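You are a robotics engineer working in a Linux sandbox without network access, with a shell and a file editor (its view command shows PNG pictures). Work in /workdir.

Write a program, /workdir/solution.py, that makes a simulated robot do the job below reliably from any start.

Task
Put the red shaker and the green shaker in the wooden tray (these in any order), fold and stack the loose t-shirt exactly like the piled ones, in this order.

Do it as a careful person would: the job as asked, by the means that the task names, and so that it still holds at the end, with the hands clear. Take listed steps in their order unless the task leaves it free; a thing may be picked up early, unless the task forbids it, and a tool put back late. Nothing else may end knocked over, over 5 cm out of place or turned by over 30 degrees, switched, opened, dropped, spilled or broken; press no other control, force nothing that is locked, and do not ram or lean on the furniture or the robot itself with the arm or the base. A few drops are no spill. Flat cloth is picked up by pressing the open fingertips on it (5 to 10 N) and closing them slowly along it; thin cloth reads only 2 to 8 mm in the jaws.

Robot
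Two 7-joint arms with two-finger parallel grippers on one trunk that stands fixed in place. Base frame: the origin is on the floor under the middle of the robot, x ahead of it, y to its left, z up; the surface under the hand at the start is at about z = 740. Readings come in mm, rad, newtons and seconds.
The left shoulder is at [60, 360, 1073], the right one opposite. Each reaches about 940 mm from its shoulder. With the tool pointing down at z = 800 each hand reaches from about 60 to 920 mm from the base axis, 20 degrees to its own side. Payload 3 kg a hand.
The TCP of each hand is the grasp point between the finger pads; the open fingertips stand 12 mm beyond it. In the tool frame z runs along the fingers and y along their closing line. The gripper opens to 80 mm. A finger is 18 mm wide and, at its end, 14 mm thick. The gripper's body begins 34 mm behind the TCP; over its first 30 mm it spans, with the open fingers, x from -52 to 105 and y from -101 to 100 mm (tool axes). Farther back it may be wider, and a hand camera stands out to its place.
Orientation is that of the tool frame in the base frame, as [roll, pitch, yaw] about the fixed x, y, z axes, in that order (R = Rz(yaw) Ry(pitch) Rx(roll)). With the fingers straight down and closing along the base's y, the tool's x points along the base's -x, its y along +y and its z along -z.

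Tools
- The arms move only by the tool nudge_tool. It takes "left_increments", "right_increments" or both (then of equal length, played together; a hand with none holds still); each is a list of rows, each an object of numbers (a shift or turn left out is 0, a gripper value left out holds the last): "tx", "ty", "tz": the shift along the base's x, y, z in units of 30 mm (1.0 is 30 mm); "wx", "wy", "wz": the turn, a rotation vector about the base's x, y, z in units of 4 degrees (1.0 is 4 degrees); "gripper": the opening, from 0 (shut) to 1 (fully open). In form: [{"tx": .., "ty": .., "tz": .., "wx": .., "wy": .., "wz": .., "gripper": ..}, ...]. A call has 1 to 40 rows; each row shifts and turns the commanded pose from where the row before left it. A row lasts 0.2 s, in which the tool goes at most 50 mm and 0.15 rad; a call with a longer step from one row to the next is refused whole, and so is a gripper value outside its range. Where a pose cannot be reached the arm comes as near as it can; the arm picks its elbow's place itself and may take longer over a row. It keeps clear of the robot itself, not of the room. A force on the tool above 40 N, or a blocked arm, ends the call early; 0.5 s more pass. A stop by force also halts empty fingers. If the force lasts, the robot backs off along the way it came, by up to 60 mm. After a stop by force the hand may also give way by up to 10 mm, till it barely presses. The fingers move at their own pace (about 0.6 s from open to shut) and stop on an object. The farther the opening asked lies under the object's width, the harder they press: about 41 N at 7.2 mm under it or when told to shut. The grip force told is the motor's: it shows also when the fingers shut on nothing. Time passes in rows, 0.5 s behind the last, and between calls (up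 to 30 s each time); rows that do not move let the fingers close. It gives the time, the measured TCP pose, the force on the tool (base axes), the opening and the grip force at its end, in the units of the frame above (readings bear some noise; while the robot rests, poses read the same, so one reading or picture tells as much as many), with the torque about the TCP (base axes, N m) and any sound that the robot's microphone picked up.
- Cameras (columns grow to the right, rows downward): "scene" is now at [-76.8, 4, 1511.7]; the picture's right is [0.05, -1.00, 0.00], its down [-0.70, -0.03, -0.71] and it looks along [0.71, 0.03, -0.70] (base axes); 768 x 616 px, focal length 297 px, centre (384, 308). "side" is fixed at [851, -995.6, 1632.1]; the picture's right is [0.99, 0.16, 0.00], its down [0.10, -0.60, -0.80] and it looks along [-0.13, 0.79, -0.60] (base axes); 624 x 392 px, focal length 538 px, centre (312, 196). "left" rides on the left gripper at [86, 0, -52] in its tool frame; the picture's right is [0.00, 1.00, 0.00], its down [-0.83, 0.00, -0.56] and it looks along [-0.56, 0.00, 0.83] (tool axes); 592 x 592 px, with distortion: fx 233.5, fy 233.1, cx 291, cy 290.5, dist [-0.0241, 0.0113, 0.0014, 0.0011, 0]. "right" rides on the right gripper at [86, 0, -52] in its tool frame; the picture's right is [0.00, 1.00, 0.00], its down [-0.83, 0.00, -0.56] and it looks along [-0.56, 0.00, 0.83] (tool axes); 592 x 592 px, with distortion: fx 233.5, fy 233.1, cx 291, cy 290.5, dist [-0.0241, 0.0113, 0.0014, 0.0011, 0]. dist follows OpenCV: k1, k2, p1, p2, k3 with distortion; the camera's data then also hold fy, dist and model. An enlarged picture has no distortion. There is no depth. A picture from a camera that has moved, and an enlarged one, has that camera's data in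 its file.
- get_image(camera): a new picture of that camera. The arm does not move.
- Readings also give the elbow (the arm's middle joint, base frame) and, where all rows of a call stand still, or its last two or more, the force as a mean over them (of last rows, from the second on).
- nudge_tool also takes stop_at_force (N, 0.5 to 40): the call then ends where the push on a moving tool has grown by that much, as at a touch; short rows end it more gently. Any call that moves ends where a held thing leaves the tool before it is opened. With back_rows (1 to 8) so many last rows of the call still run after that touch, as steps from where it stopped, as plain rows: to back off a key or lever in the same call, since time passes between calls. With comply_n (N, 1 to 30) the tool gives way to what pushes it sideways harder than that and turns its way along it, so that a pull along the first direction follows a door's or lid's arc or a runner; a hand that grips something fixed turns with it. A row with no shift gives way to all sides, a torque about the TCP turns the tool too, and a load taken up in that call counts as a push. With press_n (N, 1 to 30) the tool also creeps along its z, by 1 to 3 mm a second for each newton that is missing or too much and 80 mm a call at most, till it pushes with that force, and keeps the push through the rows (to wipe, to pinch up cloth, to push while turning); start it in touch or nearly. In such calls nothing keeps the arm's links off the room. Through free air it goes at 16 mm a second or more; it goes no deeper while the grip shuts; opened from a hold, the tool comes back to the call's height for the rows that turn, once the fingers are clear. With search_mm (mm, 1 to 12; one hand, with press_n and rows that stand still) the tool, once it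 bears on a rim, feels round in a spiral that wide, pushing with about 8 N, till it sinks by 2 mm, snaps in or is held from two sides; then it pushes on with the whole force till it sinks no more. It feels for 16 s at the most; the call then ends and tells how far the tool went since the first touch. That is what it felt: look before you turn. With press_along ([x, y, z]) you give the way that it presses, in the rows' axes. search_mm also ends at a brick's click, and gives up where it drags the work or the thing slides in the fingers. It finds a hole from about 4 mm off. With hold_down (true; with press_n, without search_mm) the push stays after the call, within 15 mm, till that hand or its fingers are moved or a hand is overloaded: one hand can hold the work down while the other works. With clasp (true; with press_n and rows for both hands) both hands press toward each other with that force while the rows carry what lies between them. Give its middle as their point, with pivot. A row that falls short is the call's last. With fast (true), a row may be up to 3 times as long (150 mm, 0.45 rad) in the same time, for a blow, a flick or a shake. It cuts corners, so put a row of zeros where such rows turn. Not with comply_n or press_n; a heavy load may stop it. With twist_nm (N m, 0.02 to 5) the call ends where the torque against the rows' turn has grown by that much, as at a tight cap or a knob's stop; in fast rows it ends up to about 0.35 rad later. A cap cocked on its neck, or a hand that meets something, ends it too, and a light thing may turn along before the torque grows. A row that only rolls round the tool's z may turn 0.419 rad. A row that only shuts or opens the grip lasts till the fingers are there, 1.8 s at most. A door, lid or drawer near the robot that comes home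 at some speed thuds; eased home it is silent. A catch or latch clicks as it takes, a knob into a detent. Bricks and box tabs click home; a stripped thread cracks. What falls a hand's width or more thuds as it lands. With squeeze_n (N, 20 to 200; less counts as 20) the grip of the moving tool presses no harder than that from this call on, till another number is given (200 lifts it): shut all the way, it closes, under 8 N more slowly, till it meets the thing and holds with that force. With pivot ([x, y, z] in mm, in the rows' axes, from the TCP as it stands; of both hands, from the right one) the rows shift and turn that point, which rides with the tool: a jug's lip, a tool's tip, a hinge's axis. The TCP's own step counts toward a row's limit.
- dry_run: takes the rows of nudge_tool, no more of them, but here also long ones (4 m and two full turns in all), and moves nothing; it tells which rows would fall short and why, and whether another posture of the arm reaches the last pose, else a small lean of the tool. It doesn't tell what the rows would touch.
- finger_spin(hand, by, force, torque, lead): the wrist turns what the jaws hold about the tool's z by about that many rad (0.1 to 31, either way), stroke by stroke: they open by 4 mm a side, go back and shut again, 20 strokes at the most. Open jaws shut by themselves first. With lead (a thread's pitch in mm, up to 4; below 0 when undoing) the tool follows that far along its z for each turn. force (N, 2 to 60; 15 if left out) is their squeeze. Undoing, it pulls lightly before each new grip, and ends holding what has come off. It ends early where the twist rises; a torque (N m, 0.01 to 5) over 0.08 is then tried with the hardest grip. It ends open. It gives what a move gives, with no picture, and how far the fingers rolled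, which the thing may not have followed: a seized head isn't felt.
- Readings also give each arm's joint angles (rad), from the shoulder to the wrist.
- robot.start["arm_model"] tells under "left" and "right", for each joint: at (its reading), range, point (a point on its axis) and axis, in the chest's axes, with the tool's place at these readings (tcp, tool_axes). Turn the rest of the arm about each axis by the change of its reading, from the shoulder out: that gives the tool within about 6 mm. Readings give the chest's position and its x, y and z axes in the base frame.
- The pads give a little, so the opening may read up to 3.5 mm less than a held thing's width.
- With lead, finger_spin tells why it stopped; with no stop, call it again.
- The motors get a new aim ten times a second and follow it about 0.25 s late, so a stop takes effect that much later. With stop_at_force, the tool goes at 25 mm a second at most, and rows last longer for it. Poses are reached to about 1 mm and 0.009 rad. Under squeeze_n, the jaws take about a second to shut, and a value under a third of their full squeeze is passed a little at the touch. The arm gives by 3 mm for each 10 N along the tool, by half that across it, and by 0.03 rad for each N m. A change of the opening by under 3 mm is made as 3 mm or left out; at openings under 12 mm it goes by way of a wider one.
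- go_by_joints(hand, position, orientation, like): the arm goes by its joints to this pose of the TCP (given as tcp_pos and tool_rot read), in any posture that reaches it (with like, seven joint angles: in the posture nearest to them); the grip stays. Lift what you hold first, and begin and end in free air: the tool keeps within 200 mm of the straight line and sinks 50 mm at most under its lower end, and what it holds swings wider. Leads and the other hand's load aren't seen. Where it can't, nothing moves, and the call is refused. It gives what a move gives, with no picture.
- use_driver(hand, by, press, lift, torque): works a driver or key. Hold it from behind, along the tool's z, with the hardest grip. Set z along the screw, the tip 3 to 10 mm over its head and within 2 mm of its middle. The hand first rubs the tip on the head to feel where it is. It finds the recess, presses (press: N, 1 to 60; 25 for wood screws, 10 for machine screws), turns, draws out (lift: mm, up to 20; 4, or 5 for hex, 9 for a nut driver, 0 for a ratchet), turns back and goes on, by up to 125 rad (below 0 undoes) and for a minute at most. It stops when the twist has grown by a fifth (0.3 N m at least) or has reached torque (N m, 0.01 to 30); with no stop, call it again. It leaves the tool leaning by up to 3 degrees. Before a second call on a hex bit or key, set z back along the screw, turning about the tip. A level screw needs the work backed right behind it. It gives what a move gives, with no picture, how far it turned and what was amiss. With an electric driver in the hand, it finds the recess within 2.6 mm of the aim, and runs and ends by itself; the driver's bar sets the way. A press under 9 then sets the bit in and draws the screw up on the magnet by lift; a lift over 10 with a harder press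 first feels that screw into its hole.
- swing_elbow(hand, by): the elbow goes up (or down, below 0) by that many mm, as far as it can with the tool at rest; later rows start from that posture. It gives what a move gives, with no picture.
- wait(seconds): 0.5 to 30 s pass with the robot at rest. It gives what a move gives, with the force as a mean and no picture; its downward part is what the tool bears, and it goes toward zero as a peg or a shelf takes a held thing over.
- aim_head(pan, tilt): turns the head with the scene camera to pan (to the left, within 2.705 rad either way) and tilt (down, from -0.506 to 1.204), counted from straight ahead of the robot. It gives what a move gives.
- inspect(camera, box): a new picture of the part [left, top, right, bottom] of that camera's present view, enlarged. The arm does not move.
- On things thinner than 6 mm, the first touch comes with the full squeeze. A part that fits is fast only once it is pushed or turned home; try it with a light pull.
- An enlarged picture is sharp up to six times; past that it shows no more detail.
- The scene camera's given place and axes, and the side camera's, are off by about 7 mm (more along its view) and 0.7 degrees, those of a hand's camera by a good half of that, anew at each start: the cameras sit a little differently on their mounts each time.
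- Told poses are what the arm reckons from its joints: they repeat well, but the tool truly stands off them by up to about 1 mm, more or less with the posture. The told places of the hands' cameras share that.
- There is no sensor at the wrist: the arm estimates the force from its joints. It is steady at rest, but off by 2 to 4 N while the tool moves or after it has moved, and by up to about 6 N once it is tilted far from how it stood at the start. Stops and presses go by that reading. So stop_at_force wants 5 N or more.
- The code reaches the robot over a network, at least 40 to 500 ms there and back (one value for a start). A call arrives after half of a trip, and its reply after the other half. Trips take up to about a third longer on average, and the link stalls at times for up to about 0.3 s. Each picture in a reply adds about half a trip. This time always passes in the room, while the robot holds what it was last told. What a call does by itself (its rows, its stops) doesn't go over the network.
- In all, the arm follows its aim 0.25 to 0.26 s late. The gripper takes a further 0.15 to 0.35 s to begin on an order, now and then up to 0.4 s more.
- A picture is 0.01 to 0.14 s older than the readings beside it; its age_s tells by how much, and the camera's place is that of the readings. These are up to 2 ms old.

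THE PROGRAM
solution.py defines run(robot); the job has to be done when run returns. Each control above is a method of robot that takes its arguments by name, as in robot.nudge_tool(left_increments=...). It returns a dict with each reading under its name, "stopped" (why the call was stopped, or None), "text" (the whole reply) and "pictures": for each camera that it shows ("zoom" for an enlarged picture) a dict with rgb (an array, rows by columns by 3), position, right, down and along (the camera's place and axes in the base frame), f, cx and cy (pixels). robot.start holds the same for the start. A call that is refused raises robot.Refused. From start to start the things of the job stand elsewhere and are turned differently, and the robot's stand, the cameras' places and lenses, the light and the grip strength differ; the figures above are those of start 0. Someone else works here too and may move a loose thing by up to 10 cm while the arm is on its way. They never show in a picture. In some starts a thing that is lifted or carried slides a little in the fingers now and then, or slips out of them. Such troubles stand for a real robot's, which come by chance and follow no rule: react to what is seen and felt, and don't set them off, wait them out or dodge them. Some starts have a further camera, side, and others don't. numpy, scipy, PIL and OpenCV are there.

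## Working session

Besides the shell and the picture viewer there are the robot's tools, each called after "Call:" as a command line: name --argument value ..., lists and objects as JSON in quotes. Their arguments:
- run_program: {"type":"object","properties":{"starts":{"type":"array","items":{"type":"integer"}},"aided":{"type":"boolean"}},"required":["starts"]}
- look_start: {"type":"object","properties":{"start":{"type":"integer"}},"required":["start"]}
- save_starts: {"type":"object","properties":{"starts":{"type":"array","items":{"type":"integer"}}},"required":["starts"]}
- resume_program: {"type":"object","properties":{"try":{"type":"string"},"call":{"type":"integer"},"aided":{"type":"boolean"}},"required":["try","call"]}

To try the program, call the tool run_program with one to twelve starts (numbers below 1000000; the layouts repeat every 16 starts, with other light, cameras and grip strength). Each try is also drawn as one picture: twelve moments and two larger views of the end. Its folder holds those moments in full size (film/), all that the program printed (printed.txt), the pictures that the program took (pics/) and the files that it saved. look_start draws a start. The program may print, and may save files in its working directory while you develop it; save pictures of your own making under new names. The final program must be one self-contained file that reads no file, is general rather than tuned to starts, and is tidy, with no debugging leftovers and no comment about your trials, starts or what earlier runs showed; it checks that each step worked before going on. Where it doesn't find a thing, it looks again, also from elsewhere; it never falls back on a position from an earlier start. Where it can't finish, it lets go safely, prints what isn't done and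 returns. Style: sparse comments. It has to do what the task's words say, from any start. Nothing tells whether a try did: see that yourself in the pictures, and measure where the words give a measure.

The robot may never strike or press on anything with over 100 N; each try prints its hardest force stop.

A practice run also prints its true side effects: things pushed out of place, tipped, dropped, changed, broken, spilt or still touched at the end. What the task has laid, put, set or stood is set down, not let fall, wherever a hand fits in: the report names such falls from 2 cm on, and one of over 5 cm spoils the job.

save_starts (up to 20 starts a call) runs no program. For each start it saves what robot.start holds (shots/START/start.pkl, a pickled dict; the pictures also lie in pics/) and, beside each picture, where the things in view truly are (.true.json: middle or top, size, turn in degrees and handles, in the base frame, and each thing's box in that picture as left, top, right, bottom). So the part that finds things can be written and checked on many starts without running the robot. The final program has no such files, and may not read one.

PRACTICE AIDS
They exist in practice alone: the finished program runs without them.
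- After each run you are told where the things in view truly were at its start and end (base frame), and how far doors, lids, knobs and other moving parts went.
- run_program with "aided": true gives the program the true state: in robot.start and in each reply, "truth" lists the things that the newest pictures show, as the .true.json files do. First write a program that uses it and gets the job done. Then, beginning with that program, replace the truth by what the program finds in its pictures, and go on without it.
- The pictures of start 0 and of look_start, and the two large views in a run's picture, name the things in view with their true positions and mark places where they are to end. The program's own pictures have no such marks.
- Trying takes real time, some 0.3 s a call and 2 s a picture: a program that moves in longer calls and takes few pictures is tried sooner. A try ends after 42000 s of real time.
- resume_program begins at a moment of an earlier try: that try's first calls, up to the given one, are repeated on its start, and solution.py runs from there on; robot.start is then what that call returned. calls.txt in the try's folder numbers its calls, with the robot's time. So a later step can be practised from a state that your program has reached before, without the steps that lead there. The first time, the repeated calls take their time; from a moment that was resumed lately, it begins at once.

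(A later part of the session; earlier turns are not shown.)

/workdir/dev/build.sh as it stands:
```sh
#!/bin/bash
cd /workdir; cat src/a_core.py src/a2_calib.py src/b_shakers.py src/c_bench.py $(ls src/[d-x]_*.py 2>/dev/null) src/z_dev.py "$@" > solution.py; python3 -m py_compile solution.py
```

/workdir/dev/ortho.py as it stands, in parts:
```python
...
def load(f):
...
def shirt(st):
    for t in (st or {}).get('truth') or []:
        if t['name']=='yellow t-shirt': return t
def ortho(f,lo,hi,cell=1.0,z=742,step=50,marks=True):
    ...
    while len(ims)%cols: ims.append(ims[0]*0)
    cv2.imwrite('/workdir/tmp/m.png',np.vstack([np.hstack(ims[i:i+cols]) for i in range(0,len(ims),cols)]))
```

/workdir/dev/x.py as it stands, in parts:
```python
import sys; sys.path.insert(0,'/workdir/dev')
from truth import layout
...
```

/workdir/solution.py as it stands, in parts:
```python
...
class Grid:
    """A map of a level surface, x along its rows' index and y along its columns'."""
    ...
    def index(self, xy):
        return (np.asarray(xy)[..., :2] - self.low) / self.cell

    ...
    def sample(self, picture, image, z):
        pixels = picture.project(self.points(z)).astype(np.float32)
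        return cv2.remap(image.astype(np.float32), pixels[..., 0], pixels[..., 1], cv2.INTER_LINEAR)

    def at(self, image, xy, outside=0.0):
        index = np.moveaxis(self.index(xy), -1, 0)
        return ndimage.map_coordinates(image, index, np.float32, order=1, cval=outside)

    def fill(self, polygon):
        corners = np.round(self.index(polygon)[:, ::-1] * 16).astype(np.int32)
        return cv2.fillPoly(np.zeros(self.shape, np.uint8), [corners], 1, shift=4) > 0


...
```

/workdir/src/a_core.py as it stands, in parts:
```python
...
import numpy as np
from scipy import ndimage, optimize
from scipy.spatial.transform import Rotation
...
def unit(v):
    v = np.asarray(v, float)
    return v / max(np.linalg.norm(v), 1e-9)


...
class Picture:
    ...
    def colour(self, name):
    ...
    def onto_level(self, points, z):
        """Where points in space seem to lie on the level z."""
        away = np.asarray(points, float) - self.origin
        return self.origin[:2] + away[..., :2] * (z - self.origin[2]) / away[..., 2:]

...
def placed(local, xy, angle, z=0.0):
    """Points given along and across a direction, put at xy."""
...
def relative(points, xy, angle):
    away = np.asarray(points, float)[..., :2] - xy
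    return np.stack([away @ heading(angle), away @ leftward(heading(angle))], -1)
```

Call:
run_program --starts '[0,1,9,12,7,2]' --aided true

```text
start 0: the program ran to its end; ended at 4 s after 13 calls; force stops 0; side effects: none; picture: runs/008_start0/film.png
truly, at the start (base frame, mm): red shaker middle [539.0, -12.0, 760.0], turned 141.0 degrees; shaker tray top [905.0, -132.0, 745.0], turned -62.0 degrees; green shaker middle [770.0, -20.0, 760.0], turned 61.0 degrees; yellow t-shirt middle [730.0, 176.0, 766.0], its own corners (two of the hem, then the upper outer ends) [[747.0, 167.0, 741.0], [721.0, 229.0, 741.0], [704.0, 268.0, 745.0], [786.0, 95.0, 741.0]], the middle of its top edge [745.0, 290.0, 741.0], 24% lying open; folded yellow t-shirt middle [599.0, -230.0, 771.0], turned -94.0 degrees; folded yellow t-shirt middle [609.0, -231.0, 750.0], turned -97.0 degrees; pickup ring middle [625.0, -435.0, 744.0], turned -90.0 degrees; tension nut middle [599.0, 599.0, 818.0], turned -90.0 degrees
truly, at the end (base frame, mm): red shaker middle [539.0, -12.0, 760.0], turned 141.0 degrees; shaker tray top [905.0, -132.0, 745.0], turned -62.0 degrees; green shaker middle [770.0, -20.0, 760.0], turned 61.0 degrees; yellow t-shirt middle [730.0, 176.0, 766.0], its own corners (two of the hem, then the upper outer ends) [[747.0, 167.0, 741.0], [721.0, 229.0, 741.0], [704.0, 268.0, 745.0], [786.0, 95.0, 741.0]], the middle of its top edge [745.0, 290.0, 741.0], 24% lying open; tension nut middle [599.0, 599.0, 818.0], turned -90.0 degrees

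start 1: the program ran to its end; ended at 4 s after 9 calls; force stops 0; side effects: none; picture: runs/008_start1/film.png
truly, at the start (base frame, mm): red shaker middle [569.0, 73.0, 760.0], turned 99.0 degrees; shaker tray top [903.0, -240.0, 745.0], turned -122.0 degrees; green shaker middle [706.0, -42.0, 760.0], turned 140.0 degrees; yellow t-shirt middle [653.0, 183.0, 766.0], its own corners (two of the hem, then the upper outer ends) [[668.0, 172.0, 741.0], [650.0, 236.0, 741.0], [638.0, 277.0, 745.0], [699.0, 95.0, 741.0]], the middle of its top edge [681.0, 294.0, 741.0], 24% lying open; folded yellow t-shirt middle [606.0, -208.0, 771.0], turned -94.0 degrees; folded yellow t-shirt middle [616.0, -209.0, 750.0], turned -96.0 degrees; pickup ring middle [625.0, -435.0, 744.0], turned -90.0 degrees; tension nut middle [599.0, 599.0, 818.0], turned -90.0 degrees; gold pickup middle [760.0, -435.0, 752.0], turned -90.0 degrees; wooden tray middle [903.0, -240.0, 757.0], turned -122.0 degrees; pickup ring middle [625.0, -520.0, 744.0], turned -90.0 degrees; black pickup middle [760.0, -520.0, 752.0], turned -90.0 degrees; drum hoop middle [660.0, 685.0, 806.0], turned -90.0 degrees
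truly, at the end (base frame, mm): red shaker middle [569.0, 73.0, 760.0], turned 99.0 degrees; shaker tray top [903.0, -240.0, 745.0], turned -122.0 degrees; green shaker middle [706.0, -42.0, 760.0], turned 140.0 degrees; yellow t-shirt middle [653.0, 183.0, 766.0], its own corners (two of the hem, then the upper outer ends) [[668.0, 172.0, 741.0], [650.0, 236.0, 741.0], [638.0, 277.0, 745.0], [699.0, 95.0, 741.0]], the middle of its top edge [681.0, 294.0, 741.0], 24% lying open; tension nut middle [599.0, 599.0, 818.0], turned -90.0 degrees

start 9: the program ran to its end; ended at 5 s after 11 calls; force stops 0; side effects: none; picture: runs/008_start9/film.png
truly, at the start (base frame, mm): red shaker middle [636.0, -18.0, 760.0], turned 80.0 degrees; shaker tray top [948.0, -215.0, 745.0], turned -89.0 degrees; green shaker middle [563.0, 34.0, 760.0], turned 107.0 degrees; yellow t-shirt middle [699.0, 143.0, 766.0], its own corners (two of the hem, then the upper outer ends) [[714.0, 131.0, 741.0], [699.0, 196.0, 741.0], [689.0, 237.0, 745.0], [740.0, 53.0, 741.0]], the middle of its top edge [733.0, 253.0, 741.0], 23% lying open; folded yellow t-shirt middle [595.0, -228.0, 771.0], turned -85.0 degrees; folded yellow t-shirt middle [607.0, -221.0, 750.0], turned -88.0 degrees; pickup ring middle [625.0, -435.0, 744.0], turned -90.0 degrees
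truly, at the end (base frame, mm): red shaker middle [636.0, -18.0, 760.0], turned 80.0 degrees; shaker tray top [948.0, -215.0, 745.0], turned -89.0 degrees; green shaker middle [563.0, 34.0, 760.0], turned 107.0 degrees; yellow t-shirt middle [699.0, 143.0, 766.0], its own corners (two of the hem, then the upper outer ends) [[714.0, 131.0, 741.0], [699.0, 196.0, 741.0], [689.0, 237.0, 745.0], [740.0, 53.0, 741.0]], the middle of its top edge [733.0, 253.0, 741.0], 23% lying open; tension nut middle [599.0, 599.0, 818.0], turned -90.0 degrees

start 12: the program ran to its end; ended at 41 s after 15 calls; force stops 0; side effects: none; picture: runs/008_start12/film.png
truly, at the start (base frame, mm): red shaker middle [566.0, 47.0, 760.0], turned 44.0 degrees; shaker tray top [903.0, -127.0, 745.0], turned -53.0 degrees; green shaker middle [711.0, -68.0, 760.0], turned 83.0 degrees; yellow t-shirt middle [713.0, 175.0, 766.0], its own corners (two of the hem, then the upper outer ends) [[727.0, 162.0, 741.0], [718.0, 228.0, 741.0], [711.0, 270.0, 745.0], [746.0, 82.0, 741.0]], the middle of its top edge [757.0, 281.0, 741.0], 24% lying open; folded yellow t-shirt middle [604.0, -262.0, 771.0], turned -89.0 degrees; folded yellow t-shirt middle [614.0, -258.0, 750.0], turned -91.0 degrees; pickup ring middle [625.0, -435.0, 744.0], turned -90.0 degrees; gold pickup middle [760.0, -435.0, 752.0], turned -90.0 degrees; pickup ring middle [625.0, -520.0, 744.0], turned -90.0 degrees; black pickup middle [760.0, -520.0, 752.0], turned -90.0 degrees; tension nut middle [599.0, 599.0, 818.0], turned -90.0 degrees
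truly, at the end (base frame, mm): red shaker middle [566.0, 47.0, 760.0], turned 44.0 degrees; shaker tray top [903.0, -127.0, 745.0], turned -53.0 degrees; green shaker middle [711.0, -68.0, 760.0], turned 83.0 degrees; yellow t-shirt middle [713.0, 175.0, 766.0], its own corners (two of the hem, then the upper outer ends) [[727.0, 162.0, 741.0], [718.0, 228.0, 741.0], [711.0, 270.0, 745.0], [746.0, 82.0, 741.0]], the middle of its top edge [757.0, 281.0, 741.0], 24% lying open

start 7: the program ran to its end; ended at 33 s after 15 calls; force stops 0; side effects: none; picture: runs/008_start7/film.png
truly, at the start (base frame, mm): red shaker middle [686.0, -16.0, 760.0], turned 7.0 degrees; shaker tray top [857.0, -126.0, 745.0], turned -73.0 degrees; green shaker middle [519.0, 26.0, 760.0], turned -27.0 degrees; yellow t-shirt middle [756.0, 155.0, 766.0], its own corners (two of the hem, then the upper outer ends) [[773.0, 147.0, 741.0], [746.0, 208.0, 741.0], [728.0, 246.0, 745.0], [814.0, 75.0, 741.0]], the middle of its top edge [769.0, 270.0, 741.0], 24% lying open; folded yellow t-shirt middle [605.0, -184.0, 771.0], turned -89.0 degrees; folded yellow t-shirt middle [615.0, -180.0, 750.0], turned -91.0 degrees; pickup ring middle [625.0, -385.0, 744.0], turned -90.0 degrees; pickup ring middle [625.0, -470.0, 744.0], turned -90.0 degrees; gold pickup middle [760.0, -385.0, 752.0], turned -90.0 degrees; tension nut middle [599.0, 648.0, 818.0], turned -90.0 degrees
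truly, at the end (base frame, mm): red shaker middle [686.0, -16.0, 760.0], turned 7.0 degrees; shaker tray top [857.0, -126.0, 745.0], turned -73.0 degrees; green shaker middle [519.0, 26.0, 760.0], turned -27.0 degrees; yellow t-shirt middle [756.0, 155.0, 766.0], its own corners (two of the hem, then the upper outer ends) [[773.0, 147.0, 741.0], [746.0, 208.0, 741.0], [728.0, 246.0, 745.0], [814.0, 75.0, 741.0]], the middle of its top edge [769.0, 270.0, 741.0], 24% lying open

start 2: the program ran to its end; ended at 37 s after 15 calls; force stops 0; side effects: none; picture: runs/008_start2/film.png
truly, at the start (base frame, mm): red shaker middle [563.0, 45.0, 760.0], turned -14.0 degrees; shaker tray top [855.0, -146.0, 745.0], turned -122.0 degrees; green shaker middle [845.0, 221.0, 760.0], turned 94.0 degrees; yellow t-shirt middle [656.0, 278.0, 766.0], its own corners (two of the hem, then the upper outer ends) [[674.0, 275.0, 741.0], [632.0, 326.0, 741.0], [604.0, 358.0, 745.0], [733.0, 216.0, 741.0]], the middle of its top edge [637.0, 392.0, 741.0], 24% lying open; folded yellow t-shirt middle [600.0, -149.0, 771.0], turned -90.0 degrees; folded yellow t-shirt middle [610.0, -147.0, 750.0], turned -93.0 degrees; pickup ring middle [625.0, -335.0, 744.0], turned -90.0 degrees; gold pickup middle [760.0, -335.0, 752.0], turned -90.0 degrees; wooden tray middle [855.0, -146.0, 757.0], turned -122.0 degrees; tension nut middle [599.0, 698.0, 818.0], turned -90.0 degrees; pickup ring middle [625.0, -420.0, 744.0], turned -90.0 degrees; black pickup middle [760.0, -420.0, 752.0], turned -90.0 degrees
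truly, at the end (base frame, mm): red shaker middle [563.0, 45.0, 760.0], turned -14.0 degrees; shaker tray top [855.0, -146.0, 745.0], turned -122.0 degrees; green shaker middle [845.0, 221.0, 760.0], turned 94.0 degrees; yellow t-shirt middle [656.0, 278.0, 766.0], its own corners (two of the hem, then the upper outer ends) [[674.0, 275.0, 741.0], [632.0, 326.0, 741.0], [604.0, 358.0, 745.0], [733.0, 216.0, 741.0]], the middle of its top edge [637.0, 392.0, 741.0], 24% lying open
```

```bash
cd /workdir; for s in 0 1 9 12 7 2; do grep -v ' p[0-9][0-9] ' runs/008_start$s/log.txt | sed 's/left joints allow.*head pan/../; s/  */ /g' | cut -c1-330; done
```

```text
[2.4|8] Lfar y-100 v0.00 | every row is in reach
[2.4|9] Lfar y-100 v0.20 | every row is in reach
[2.4|10] Lfar y-100 v0.35 | every row is in reach
[2.4|15] Lfar y50 v0.00 | left hand would fall short: row 8 (row 8: the arm would meet the other arm; short by 19.0 mm and 0.087 rad; another posture of the arm reaches the last pose) right hand would fall short: row 8 (row 8: the arm would meet the other arm; short by 20.0 mm and 0.0 rad; another posture of the arm reaches the 
[2.4|17] Lfar y50 v0.20 | every row is in reach
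[2.4|17] Lfar y50 v0.35 | every row is in reach
[2.4|20] Lfar y200 v0.00 | every row is in reach
[2.4|22] Lfar y200 v0.20 | every row is in reach
[2.4|23] Lfar y200 v0.35 | every row is in reach
[2.4|27] Lfar y350 v0.00 | left hand would fall short: row 8 (row 8: the arm would meet the other arm; short by 27.0 mm and 0.209 rad; another posture of the arm reaches the last pose) right hand would fall short: row 8, 9 (row 8: the arm would meet the other arm; short by 82.0 mm and 0.0 rad; no clear posture reaches the last p
[2.4|31] Lfar y350 v0.20 | left hand would fall short: row 9 (row 9: the arm would meet the other arm; short by 60.0 mm and 0.0 rad; another posture of the arm reaches the last pose) right hand would fall short: row 8, 9 (row 8: the arm would meet the other arm; short by 18.0 mm and 0.0 rad; no clear posture reaches the last pos
[2.4|32] Lfar y350 v0.35 | every row is in reach
[3.6|9] Lfar y-100 lean y 0.15 | every row is in reach
[3.6|10] Lfar y-100 lean y 0.30 | every row is in reach
[3.6|12] Lfar y50 lean y 0.15 | every row is in reach
[3.6|14] Lfar y50 lean y 0.30 | every row is in reach
[3.6|15] Lfar y200 lean y 0.15 | every row is in reach
[3.6|16] Lfar y200 lean y 0.30 | every row is in reach
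[3.6|20] Lfar y350 lean y 0.15 | right hand would fall short: row 8 (row 8: the arm would meet the other arm; short by 11.0 mm and 0.0 rad; another posture of the arm reaches the last pose)
[3.6|21] Lfar y350 lean y 0.30 | every row is in reach
[2.8|9] side (750, 0) (470, 80) 0.0 | every row is in reach
[2.8|10] side (750, 0) (470, 80) 0.3 | every row is in reach
[2.8|12] side (750, 450) (470, 350) 0.0 | every row is in reach
[2.8|12] side (750, 450) (470, 350) 0.3 | every row is in reach
[2.8|14] side (750, 200) (470, 200) 0.0 | every row is in reach
[2.8|15] side (750, 200) (470, 200) 0.3 | every row is in reach
[2.8|19] side (500, 0) (750, 60) 0.0 | left hand would fall short: row 6 (row 6: the arm would meet the other arm; short by 34.0 mm and 0.087 rad; another posture of the arm reaches the last pose) right hand would fall short: row 6 (row 6: the arm would meet the other arm; short by 13.0 mm and 0.017 rad; another posture of the a
[2.8|20] side (500, 0) (750, 60) 0.3 | every row is in reach
[2.8|24] side (500, 100) (700, 150) 0.0 | left hand would fall short: row 6 (row 6: the arm would meet the other arm; short by 42.0 mm and 0.122 rad; another posture of the arm reaches the last pose) right hand would fall short: row 6 (row 6: the arm would meet the other arm; short by 37.0 mm and 0.07 rad; another posture of the
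[2.8|26] side (500, 100) (700, 150) 0.3 | every row is in reach
[2.5|8] real | every row is in reach
[10.5|29] left told [635. -60. 882. -3.14 -0.1 0. ] found [-2.8 6.7 72.7 0.04 0. 0. ] ['w 22 (row 22: the arm would meet the other arm; short by 8.0 mm and 0.035 rad)', 'ow 22 (row 22: the arm would meet the other arm; short by 10.0 mm and 0.0 rad)']
[10.5|29] right told [500. -60. 882. 0. 0.2 0. ] found [ -4.1 -10.6 73. -0. -0.01 0.01] ['w 22 (row 22: the arm would meet the other arm; short by 8.0 mm and 0.035 rad)', 'ow 22 (row 22: the arm would meet the other arm; short by 10.0 mm and 0.0 rad)']
[10.5|29] None l [632. -53. 955.] o80.0 f0.0 F[-0.5 -0.6 0.1] r [496. -71. 955.] o80.0 f0.0 F[ 0.3 -0.9 1.4] [346.1, 310.9, 1223.0] [139.9, -312.0, 1386.2] 6.2] | right hand out of reach, approached as far as the arm can: row 22 (row 22: the arm would meet the other arm; short by 10.0 mm and 0.0 rad) | .., tilt: [0.133, 0.773]
[17.2|49] left told [635. 190. 902. -3.14 -0.1 0. ] found [ 0.6 -25.2 40.2 -0. -0. -0.01] ['ow 8 (row 8: the arm would meet the other arm; short by 47.0 mm and 0.0 rad)']
[17.2|49] right told [500. 190. 902. 0. 0.2 0. ] found [ 0.4 -50.9 80.6 -0. 0. -0. ] ['ow 8 (row 8: the arm would meet the other arm; short by 47.0 mm and 0.0 rad)']
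[17.2|49] None l [636. 165. 942.] o80.0 f0.0 F[ 1. -0.4 0.4] r [500. 139. 983.] o80.0 f0.1 F[-0.4 0.3 0.4] 29.0] | right hand out of reach, approached as far as the arm can: row 8 (row 8: the arm would meet the other arm; short by 47.0 mm and 0.0 rad) | .., tilt: [0.133, 0.773]
[23.8|66] left told [ 330. 600. 1120. -0. 0. 0.] found [ -0.5 -25.2 39.2 -0. -0. -0. ] []
[23.8|67] real | every row is in reach
[30.6|82] left told [635. -60. 882. -3.14 -0.1 -0.15] found [ 0.4 -24.6 39.7 -0. -0. -0. ] []
[30.6|82] None l [635. -85. 922.] o80.0 f0.0 F[-1.1 0.3 1.5] r [500. -61. 882.] o80.0 f0.1 F[ 0.8 1.2 -1.3] [383.9, 339.9, 1110.0] [238.0, -366.1, 1346.9] : 80.0 | right_finger_force: 0.1 | right_joint angles: [2.728, -0.386, -2.222, 2.398, -0.801, 0.356, 1.169] | right_elbow: [238.0, -366.1, 1346.9] | .., tilt: [0.133, 0.773]
[34.0|94] left told [635. 190. 902. -3.14 -0.1 -0.15] found [ 0.6 -74.6 119.8 -0. 0. -0. ] ['ow 7 (row 7: joint 1 at its end (1 is at the shoulder); short by 9.0 mm and 0.0 rad)']
[34.0|94] right told [500. 190. 902. 0. 0.2 0.15] found [ 0.6 -55.3 87.5 -0. 0. -0.01] ['ow 7 (row 7: joint 1 at its end (1 is at the shoulder); short by 9.0 mm and 0.0 rad)']
[34.0|94] None l [ 636. 115. 1022.] o80.0 f0.1 F[0.9 0.1 1. ] r [501. 135. 990.] o80.0 f0.0 F[ 1.8 -0.2 -0.2] reach, approached as far as the arm can: row 7 (row 7: joint 1 at its end (1 is at the shoulder); short by 9.0 mm and 0.0 rad) | .., tilt: [0.133, 0.773]
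[40.6|111] left told [ 330. 600. 1120. -0. 0. 0.] found [ -0.3 -75.9 118.7 -0. -0. 0. ] []
[2.5|8] real | every row is in reach
[9.9|25] None l [636. 80. 883.] o80.1 f0.1 F[-1.8 -0.5 2.4] r [499. 80. 883.] o80.1 f0.0 F[-1.1 -1.9 2.8] [366.9, 460.2, 1123.1] [243.0, -251.0, 1321.0] .1 | right_finger_force: 0.0 | right_joint angles: [0.368, 0.471, 0.445, 2.026, -0.59, 0.618, 1.232] | right_elbow: [243.0, -251.0, 1321.0] | .., tilt: [0.133, 0.817]
[12.9|36] left told [635. 330. 902. -3.14 -0.1 0. ] found [ 0.8 -159.3 88.8 0. 0. -0.01] ['ow 3 (row 3: the arm would meet the other arm; short by 38.0 mm and 0.0 rad)']
[12.9|36] right told [500. 330. 902. 0. 0.2 0. ] found [ -0.4 -186.4 58.1 -0. -0.01 0. ] ['ow 3 (row 3: the arm would meet the other arm; short by 38.0 mm and 0.0 rad)']
[12.9|36] None l [636. 171. 991.] o80.1 f0.1 F[-3.4 -1.1 -0.2] r [500. 144. 960.] o80.1 f0.0 F[ 0.4 -1.9 2.1] out of reach, approached as far as the arm can: row 3 (row 3: the arm would meet the other arm; short by 38.0 mm and 0.0 rad) | .., tilt: [0.133, 0.817]
[18.8|52] left told [ 330. 600. 1120. -0. 0. 0.] found [ 0.6 -158.7 87.6 0. 0. -0. ] []
[18.8|56] real | left hand would fall short: row 8, 9 (row 8: joint 1 at its end (1 is at the shoulder); short by 30.0 mm and 0.157 rad; another posture of the arm reaches the last pose) right hand would fall short: row 8 (row 8: the arm would meet the other arm; short by 16.0 mm and 0.0 rad; another posture of the arm reaches t
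[24.5|71] left told [635. 80. 882. -3.14 -0.1 -0.15] found [ -13.5 -133. 166.6 0.15 0. 0.01] ['w 22 (row 22: joint 1 at its end (1 is at the shoulder); short by 28.0 mm and 0.14 rad)', 'ow 22 (row 22: the arm would meet the other arm; short by 11.0 mm and 0.0 rad)']
[24.5|71] right told [500. 80. 882. 0. 0.2 0.15] found [ -3.3 -10.4 73.4 0. -0. -0. ] ['w 22 (row 22: joint 1 at its end (1 is at the shoulder); short by 28.0 mm and 0.14 rad)', 'ow 22 (row 22: the arm would meet the other arm; short by 11.0 mm and 0.0 rad)']
[24.5|71] None l [ 622. -53. 1049.] o80.1 f0.1 F[-0.9 -1.5 1.8] r [497. 70. 955.] o80.1 f0.0 F[-1.4 -1.3 1.7] [364.0, 361.9, 1192.9] [194.9, -274.8, 1358.0] hand out of reach, approached as far as the arm can: row 22 (row 22: the arm would meet the other arm; short by 11.0 mm and 0.0 rad) | .., tilt: [0.133, 0.817]
[26.8|80] left told [635. 330. 902. -3.14 -0.1 -0.15] found [ -11.3 -335.5 148.8 0.13 0. 0. ] ['ow 1 (row 1: the arm would meet the other arm; short by 27.0 mm and 0.0 rad)']
[26.8|80] right told [500. 330. 902. 0. 0.2 0.15] found [ -3.3 -256.3 56.5 0. -0. -0. ] ['ow 1 (row 1: the arm would meet the other arm; short by 27.0 mm and 0.0 rad)']
[26.8|80] None l [ 624. -6. 1051.] o80.1 f0.1 F[-2.3 -0.8 1. ] r [497. 74. 958.] o80.1 f0.1 F[-0.7 -1. 1.1] reach, approached as far as the arm can: row 1 (row 1: the arm would meet the other arm; short by 27.0 mm and 0.0 rad) | .., tilt: [0.133, 0.817]
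[32.7|95] left told [ 330. 600. 1120. -0. 0. 0.] found [ -12.2 -335.3 147.5 0.13 -0. -0.01] []
[3.9|13] real | left hand would fall short: row 9 (row 9: the arm would meet the other arm; short by 25.0 mm and 0.0 rad; another posture of the arm reaches the last pose) right hand would fall short: row 8, 9 (row 8: the arm would meet the other arm; short by 33.0 mm and 0.0 rad; another posture of the arm reaches the last pose
[11.4|35] left told [635. 200. 882. -3.14 -0.1 0. ] found [ 0.1 -0.9 70.9 0. 0. -0. ] ['ow 22 (row 22: the arm would meet the other arm; short by 27.0 mm and 0.0 rad)']
[11.4|35] right told [500. 200. 882. 0. 0.2 0. ] found [ -5.8 -26.7 76. -0. -0.01 0. ] ['ow 22 (row 22: the arm would meet the other arm; short by 27.0 mm and 0.0 rad)']
[11.4|35] None l [635. 199. 953.] o80.0 f0.0 F[ 1.4 -0.5 0.7] r [494. 173. 958.] o80.0 f0.1 F[2.5 0.7 0.7] [315.2, 536.0, 1175.0] [242.9, -222.9, 1306.1] 1] | right hand out of reach, approached as far as the arm can: row 22 (row 22: the arm would meet the other arm; short by 27.0 mm and 0.0 rad) | .., tilt: [0.182, 0.78]
[14.2|46] left told [635. 450. 902. -3.14 -0.1 0. ] found [ 0.8 -191.5 123.2 0. 0. -0. ] ['ow 2 (row 2: the arm would meet the other arm; short by 4.0 mm and 0.0 rad)']
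[14.2|46] right told [500. 450. 902. 0. 0.2 0. ] found [ -2.9 -209. 95. -0. -0.01 -0. ] ['ow 2 (row 2: the arm would meet the other arm; short by 4.0 mm and 0.0 rad)']
[14.2|46] None l [ 636. 258. 1025.] o80.0 f0.0 F[ 1.9 -2.8 -0.8] r [497. 241. 997.] o80.0 f0.0 F[ 0.9 -0.4 -1.3] nd out of reach, approached as far as the arm can: row 2 (row 2: the arm would meet the other arm; short by 4.0 mm and 0.0 rad) | .., tilt: [0.182, 0.78]
[20.0|61] left told [ 330. 600. 1120. -0. 0. 0.] found [ -1.2 -190.8 121.6 0. 0. -0. ] []
[20.0|63] real | every row is in reach
[26.1|77] left told [635. 200. 882. -3.14 -0.1 -0.15] found [ 0.4 -190.7 122.5 0. 0. -0. ] []
[26.1|77] None l [ 635. 9. 1004.] o80.0 f0.2 F[ 0.1 -1.9 0.4] r [498. 201. 884.] o80.0 f0.0 F[ 0.6 -0.6 -0.7] [371.1, 422.0, 1151.1] [256.9, -196.0, 1275.0] 0.0 | right_finger_force: 0.0 | right_joint angles: [0.576, 0.663, 0.375, 1.731, -0.517, 0.59, 1.253] | right_elbow: [256.9, -196.0, 1275.0] | .., tilt: [0.182, 0.78]
[30.1|91] left told [635. 450. 902. -3.14 -0.1 -0.15] found [ 0.1 -292.2 282.9 -0. 0. -0. ] ['ow 5 (row 5: the arm is stretched; short by 5.0 mm and 0.0 rad)']
[30.1|91] right told [500. 450. 902. 0. 0.2 0.15] found [ -2.5 -101.3 159. -0. 0.01 0. ] ['ow 5 (row 5: the arm is stretched; short by 5.0 mm and 0.0 rad)']
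[30.1|91] None l [ 635. 158. 1185.] o80.0 f0.0 F[ 2.1 -1. 0. ] r [ 498. 349. 1061.] o80.0 f0.0 F[0.9 0.3 1.2] 9] | right hand out of reach, approached as far as the arm can: row 5 (row 5: the arm is stretched; short by 5.0 mm and 0.0 rad) | .., tilt: [0.182, 0.78]
[36.6|108] left told [ 330. 600. 1120. -0. 0. 0.] found [ -0.9 -291.4 281.7 0. 0. 0. ] []
```

```bash
cd /workdir; cat > src/d_shape.py <<'E'

# ---------------------------------------------------------------- the shirt's shape

# One half of the flat shirt: along its axis from the hem, and sideways.
HEM, ARMPIT, CUFF, SLEEVE, SHOULDER, NECK = (0, 155), (240, 157), (228, 191), (305, 254), (380, 142), (432, 53)
HALF_PATTERN = np.array([HEM, ARMPIT, CUFF, SLEEVE, SHOULDER, NECK, (420, 22)], float)
PATTERN = np.vstack([HALF_PATTERN, HALF_PATTERN[::-1] * [1, -1]])
PRINT_MIDDLE = (275.0, 0.0)
STEP = 5.0


def resampled(polygon):
    """Evenly spaced points round a polygon, and their outward normals."""
    closed = np.vstack([polygon, polygon[:1]])
    along = np.append(0, np.cumsum(np.linalg.norm(np.diff(closed, axis=0), axis=1)))
    points = np.column_stack([np.interp(np.arange(0, along[-1], STEP), along, c) for c in closed.T])
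    if cv2.contourArea(points.astype(np.float32), oriented=True) < 0:
        points = points[::-1]
    tangents = np.roll(points, -2, 0) - np.roll(points, 2, 0)
    return points, tangents[:, ::-1] * [1, -1] / np.maximum(np.linalg.norm(tangents, axis=1, keepdims=True), 1e-6)


class Silhouette:
    """What the shirt covers of the table."""

    def __init__(self, grid, mask, printed):
        self.grid, self.mask, self.printed = grid, mask, printed
        contour = max(cv2.findContours(mask.astype(np.uint8), cv2.RETR_EXTERNAL, cv2.CHAIN_APPROX_NONE)[0], key=len)
        outline = ndimage.gaussian_filter1d(grid.place(contour[:, 0, ::-1]), 1.2, axis=0, mode='wrap')
        self.points, self.normals = resampled(outline)
        self.points += self.normals * grid.cell / 2
        self.tree = spatial.cKDTree(np.hstack([self.points, 22 * self.normals]))
        self.area = mask.sum() * grid.cell ** 2
        self.centre = grid.xy[mask].mean(0)

    def tips(self):
        """The corners and lobes of the outline, each with the way that it points."""
        span = 7
        chords = self.points - (np.roll(self.points, span, 0) + np.roll(self.points, -span, 0)) / 2
        bulge = np.sum(chords * self.normals, 1)
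        peaks = (bulge > 8) & (bulge == ndimage.maximum_filter1d(bulge, 11, mode='wrap'))
        return [(self.points[k], unit(chords[k])) for k in np.flatnonzero(peaks)]


class Fit:
    """The flat pattern laid where its edges run along the silhouette's."""
    POINTS, NORMALS = resampled(PATTERN)

    def __init__(self, shape, origin, angle):
        self.shape, self.origin, self.angle = shape, np.array(origin, float), angle
        for tolerance in (16, 14, 12, 10, 8, 7, 6):
            points, normals, nearest, weights = self.agreement(tolerance)
            gaps = np.sum((shape.points[nearest] - points) * normals, 1)
            middle = weights @ points / max(weights.sum(), 1e-9)
            arms = (points - middle) / 150
            slopes = np.column_stack([normals, arms[:, 0] * normals[:, 1] - arms[:, 1] * normals[:, 0]])
            move = np.linalg.solve(slopes.T * weights @ slopes + 0.5 * np.eye(3), slopes.T @ (weights * gaps))
            self.origin = placed(self.origin - middle, middle + move[:2], move[2] / 150)
            self.angle += move[2] / 150
        self.matched = self.agreement(12)[3]
        outline = PATTERN.astype(np.float32)
        beyond = np.array([-cv2.pointPolygonTest(outline, (float(a), float(b)), True)
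                           for a, b in self.local(shape.points)])
        self.score = STEP * (self.matched.sum() - np.clip((beyond - 12) / 50, 0, 1).sum())
        if len(shape.printed):
            self.score += 150 - 2.5 * min(np.linalg.norm(shape.printed.mean(0) - self.place(PRINT_MIDDLE)), 100)

    def place(self, local):
        return placed(local, self.origin, self.angle)

    def local(self, points):
        return relative(points, self.origin, self.angle)

    def agreement(self, tolerance):
        points, normals = self.place(self.POINTS), placed(self.NORMALS, np.zeros(2), self.angle)
        gaps, nearest = self.shape.tree.query(np.hstack([points, 22 * normals]))
        return points, normals, nearest, np.exp(-0.5 * (gaps / (tolerance + 2)) ** 4)

    def seen(self, local, radius):
        """The share of the pattern's edge round this point that shows in the silhouette."""
        return self.matched[np.linalg.norm(self.POINTS - local, axis=1) < radius].mean()


def fit_pattern(shape, cell=12.0):
    """Lets pairs of like edges vote for where the pattern lies, and refines the best places."""
    places = []
    for angle in np.radians(np.arange(0, 360, 6)):
        normals = placed(Fit.NORMALS, np.zeros(2), angle)
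        i, j = np.nonzero(shape.normals @ normals.T > 0.97)
        origins = shape.points[i] - placed(Fit.POINTS[j], np.zeros(2), angle)
        grid = Grid(shape.centre - 900, shape.centre + 900, cell)
        votes = np.zeros(grid.shape)
        np.add.at(votes, tuple(np.clip(np.round(grid.index(origins)).astype(int), 0, grid.shape[0] - 1).T), 1)
        votes = ndimage.gaussian_filter(votes, 0.8)
        peaks = np.argwhere((votes == ndimage.maximum_filter(votes, 5)) & (votes > 0.6 * votes.max()))
        places += [(votes[tuple(k)], grid.place(k), angle) for k in peaks]
    places.sort(key=lambda p: -p[0])
    return max((Fit(shape, origin, angle) for _, origin, angle in places[:70]), key=lambda f: f.score)
E
sed -i 's/^from scipy import ndimage, optimize$/from scipy import ndimage, optimize, spatial/' src/a_core.py
cat > dev/t_fit.py <<'E'
import sys,pickle,cv2,numpy as np,time
sys.path.insert(0,'/workdir'); sys.path.insert(0,'/workdir/dev')
import solution as S
from ortho import load,ortho,shirt
def sil(f):
    p,st=load(f); t=shirt(st); c=np.array(t['centre'][:2]) if t else np.array([650,150.])
    g=S.Grid((330,c[1]-400),(1000,c[1]+400),2.0)
    m=g.sample(p,p.colour('yellow')|p.colour('red'),744)>0.5
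    for t2 in st.get('truth') or []:
        if t2['name'].startswith('folded') and t2['centre'][2]>760:
            box=np.array([[*(np.array(t2['centre'][:2])+[a*125,b*103]),z] for a in(-1,1) for b in(-1,1) for z in (740,784)])
            m&=~g.fill(cv2.convexHull(p.onto_level(box,744).astype(np.float32))[:,0])
    m=S.ndimage.binary_closing(S.ndimage.binary_opening(m,iterations=2),iterations=3)
    l,n=S.ndimage.label(m); k=np.bincount(l[(l>0)&(np.linalg.norm(g.xy-c,axis=-1)<150)]).argmax(); m=S.ndimage.binary_fill_holes(l==k)
    red=(g.sample(p,p.colour('red'),744)>0.5)&m
    return S.Silhouette(g,m,g.xy[red] if red.sum()>100 else np.zeros((0,2))),c
ims=[]
for f in sys.argv[2:]:
    f='runs/'+f+'.pkl'
    s,c=sil(f); t0=time.time(); F=S.fit_pattern(s); dt=time.time()-t0
    im,px=ortho(f,(380,c[1]-340),(960,c[1]+340),1.5)
    for q,w in zip(F.place(F.POINTS),F.matched): cv2.circle(im,px(q),1,(0,255,0) if w>0.5 else (0,0,255),-1)
    for q,d in s.tips(): cv2.line(im,px(q),px(q+20*d),(255,0,255),2)
    cv2.putText(im,'%s sc%.0f m%.0f A%.0f'%(f[5:-4],F.score,F.matched.sum()*5,s.area/1000),(30,14),0,0.5,(0,0,255),1)
    cv2.putText(im,' '.join('%.2f'%F.seen(np.array(q)*[1,k],55) for k in (1,-1) for q in (S.HEM,S.SLEEVE))+' %.1fs'%dt,(30,32),0,0.5,(0,0,255),1)
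    ims.append(im)
cols=int(sys.argv[1])
ims=[cv2.resize(i,ims[0].shape[1::-1]) for i in ims]
while len(ims)%cols: ims.append(ims[0]*0)
cv2.imwrite('/workdir/tmp/m.png',np.vstack([np.hstack(ims[i:i+cols]) for i in range(0,len(ims),cols)]))
E
dev/build.sh; python3 dev/t_fit.py 4 007_start0/p{21,27,30} 007_start7/p{29,32} 007_start9/p{27,30} 007_start12/p{26,29} 007_start1/p{27,30} 007_start10/p30
```

```text
(no output)
```

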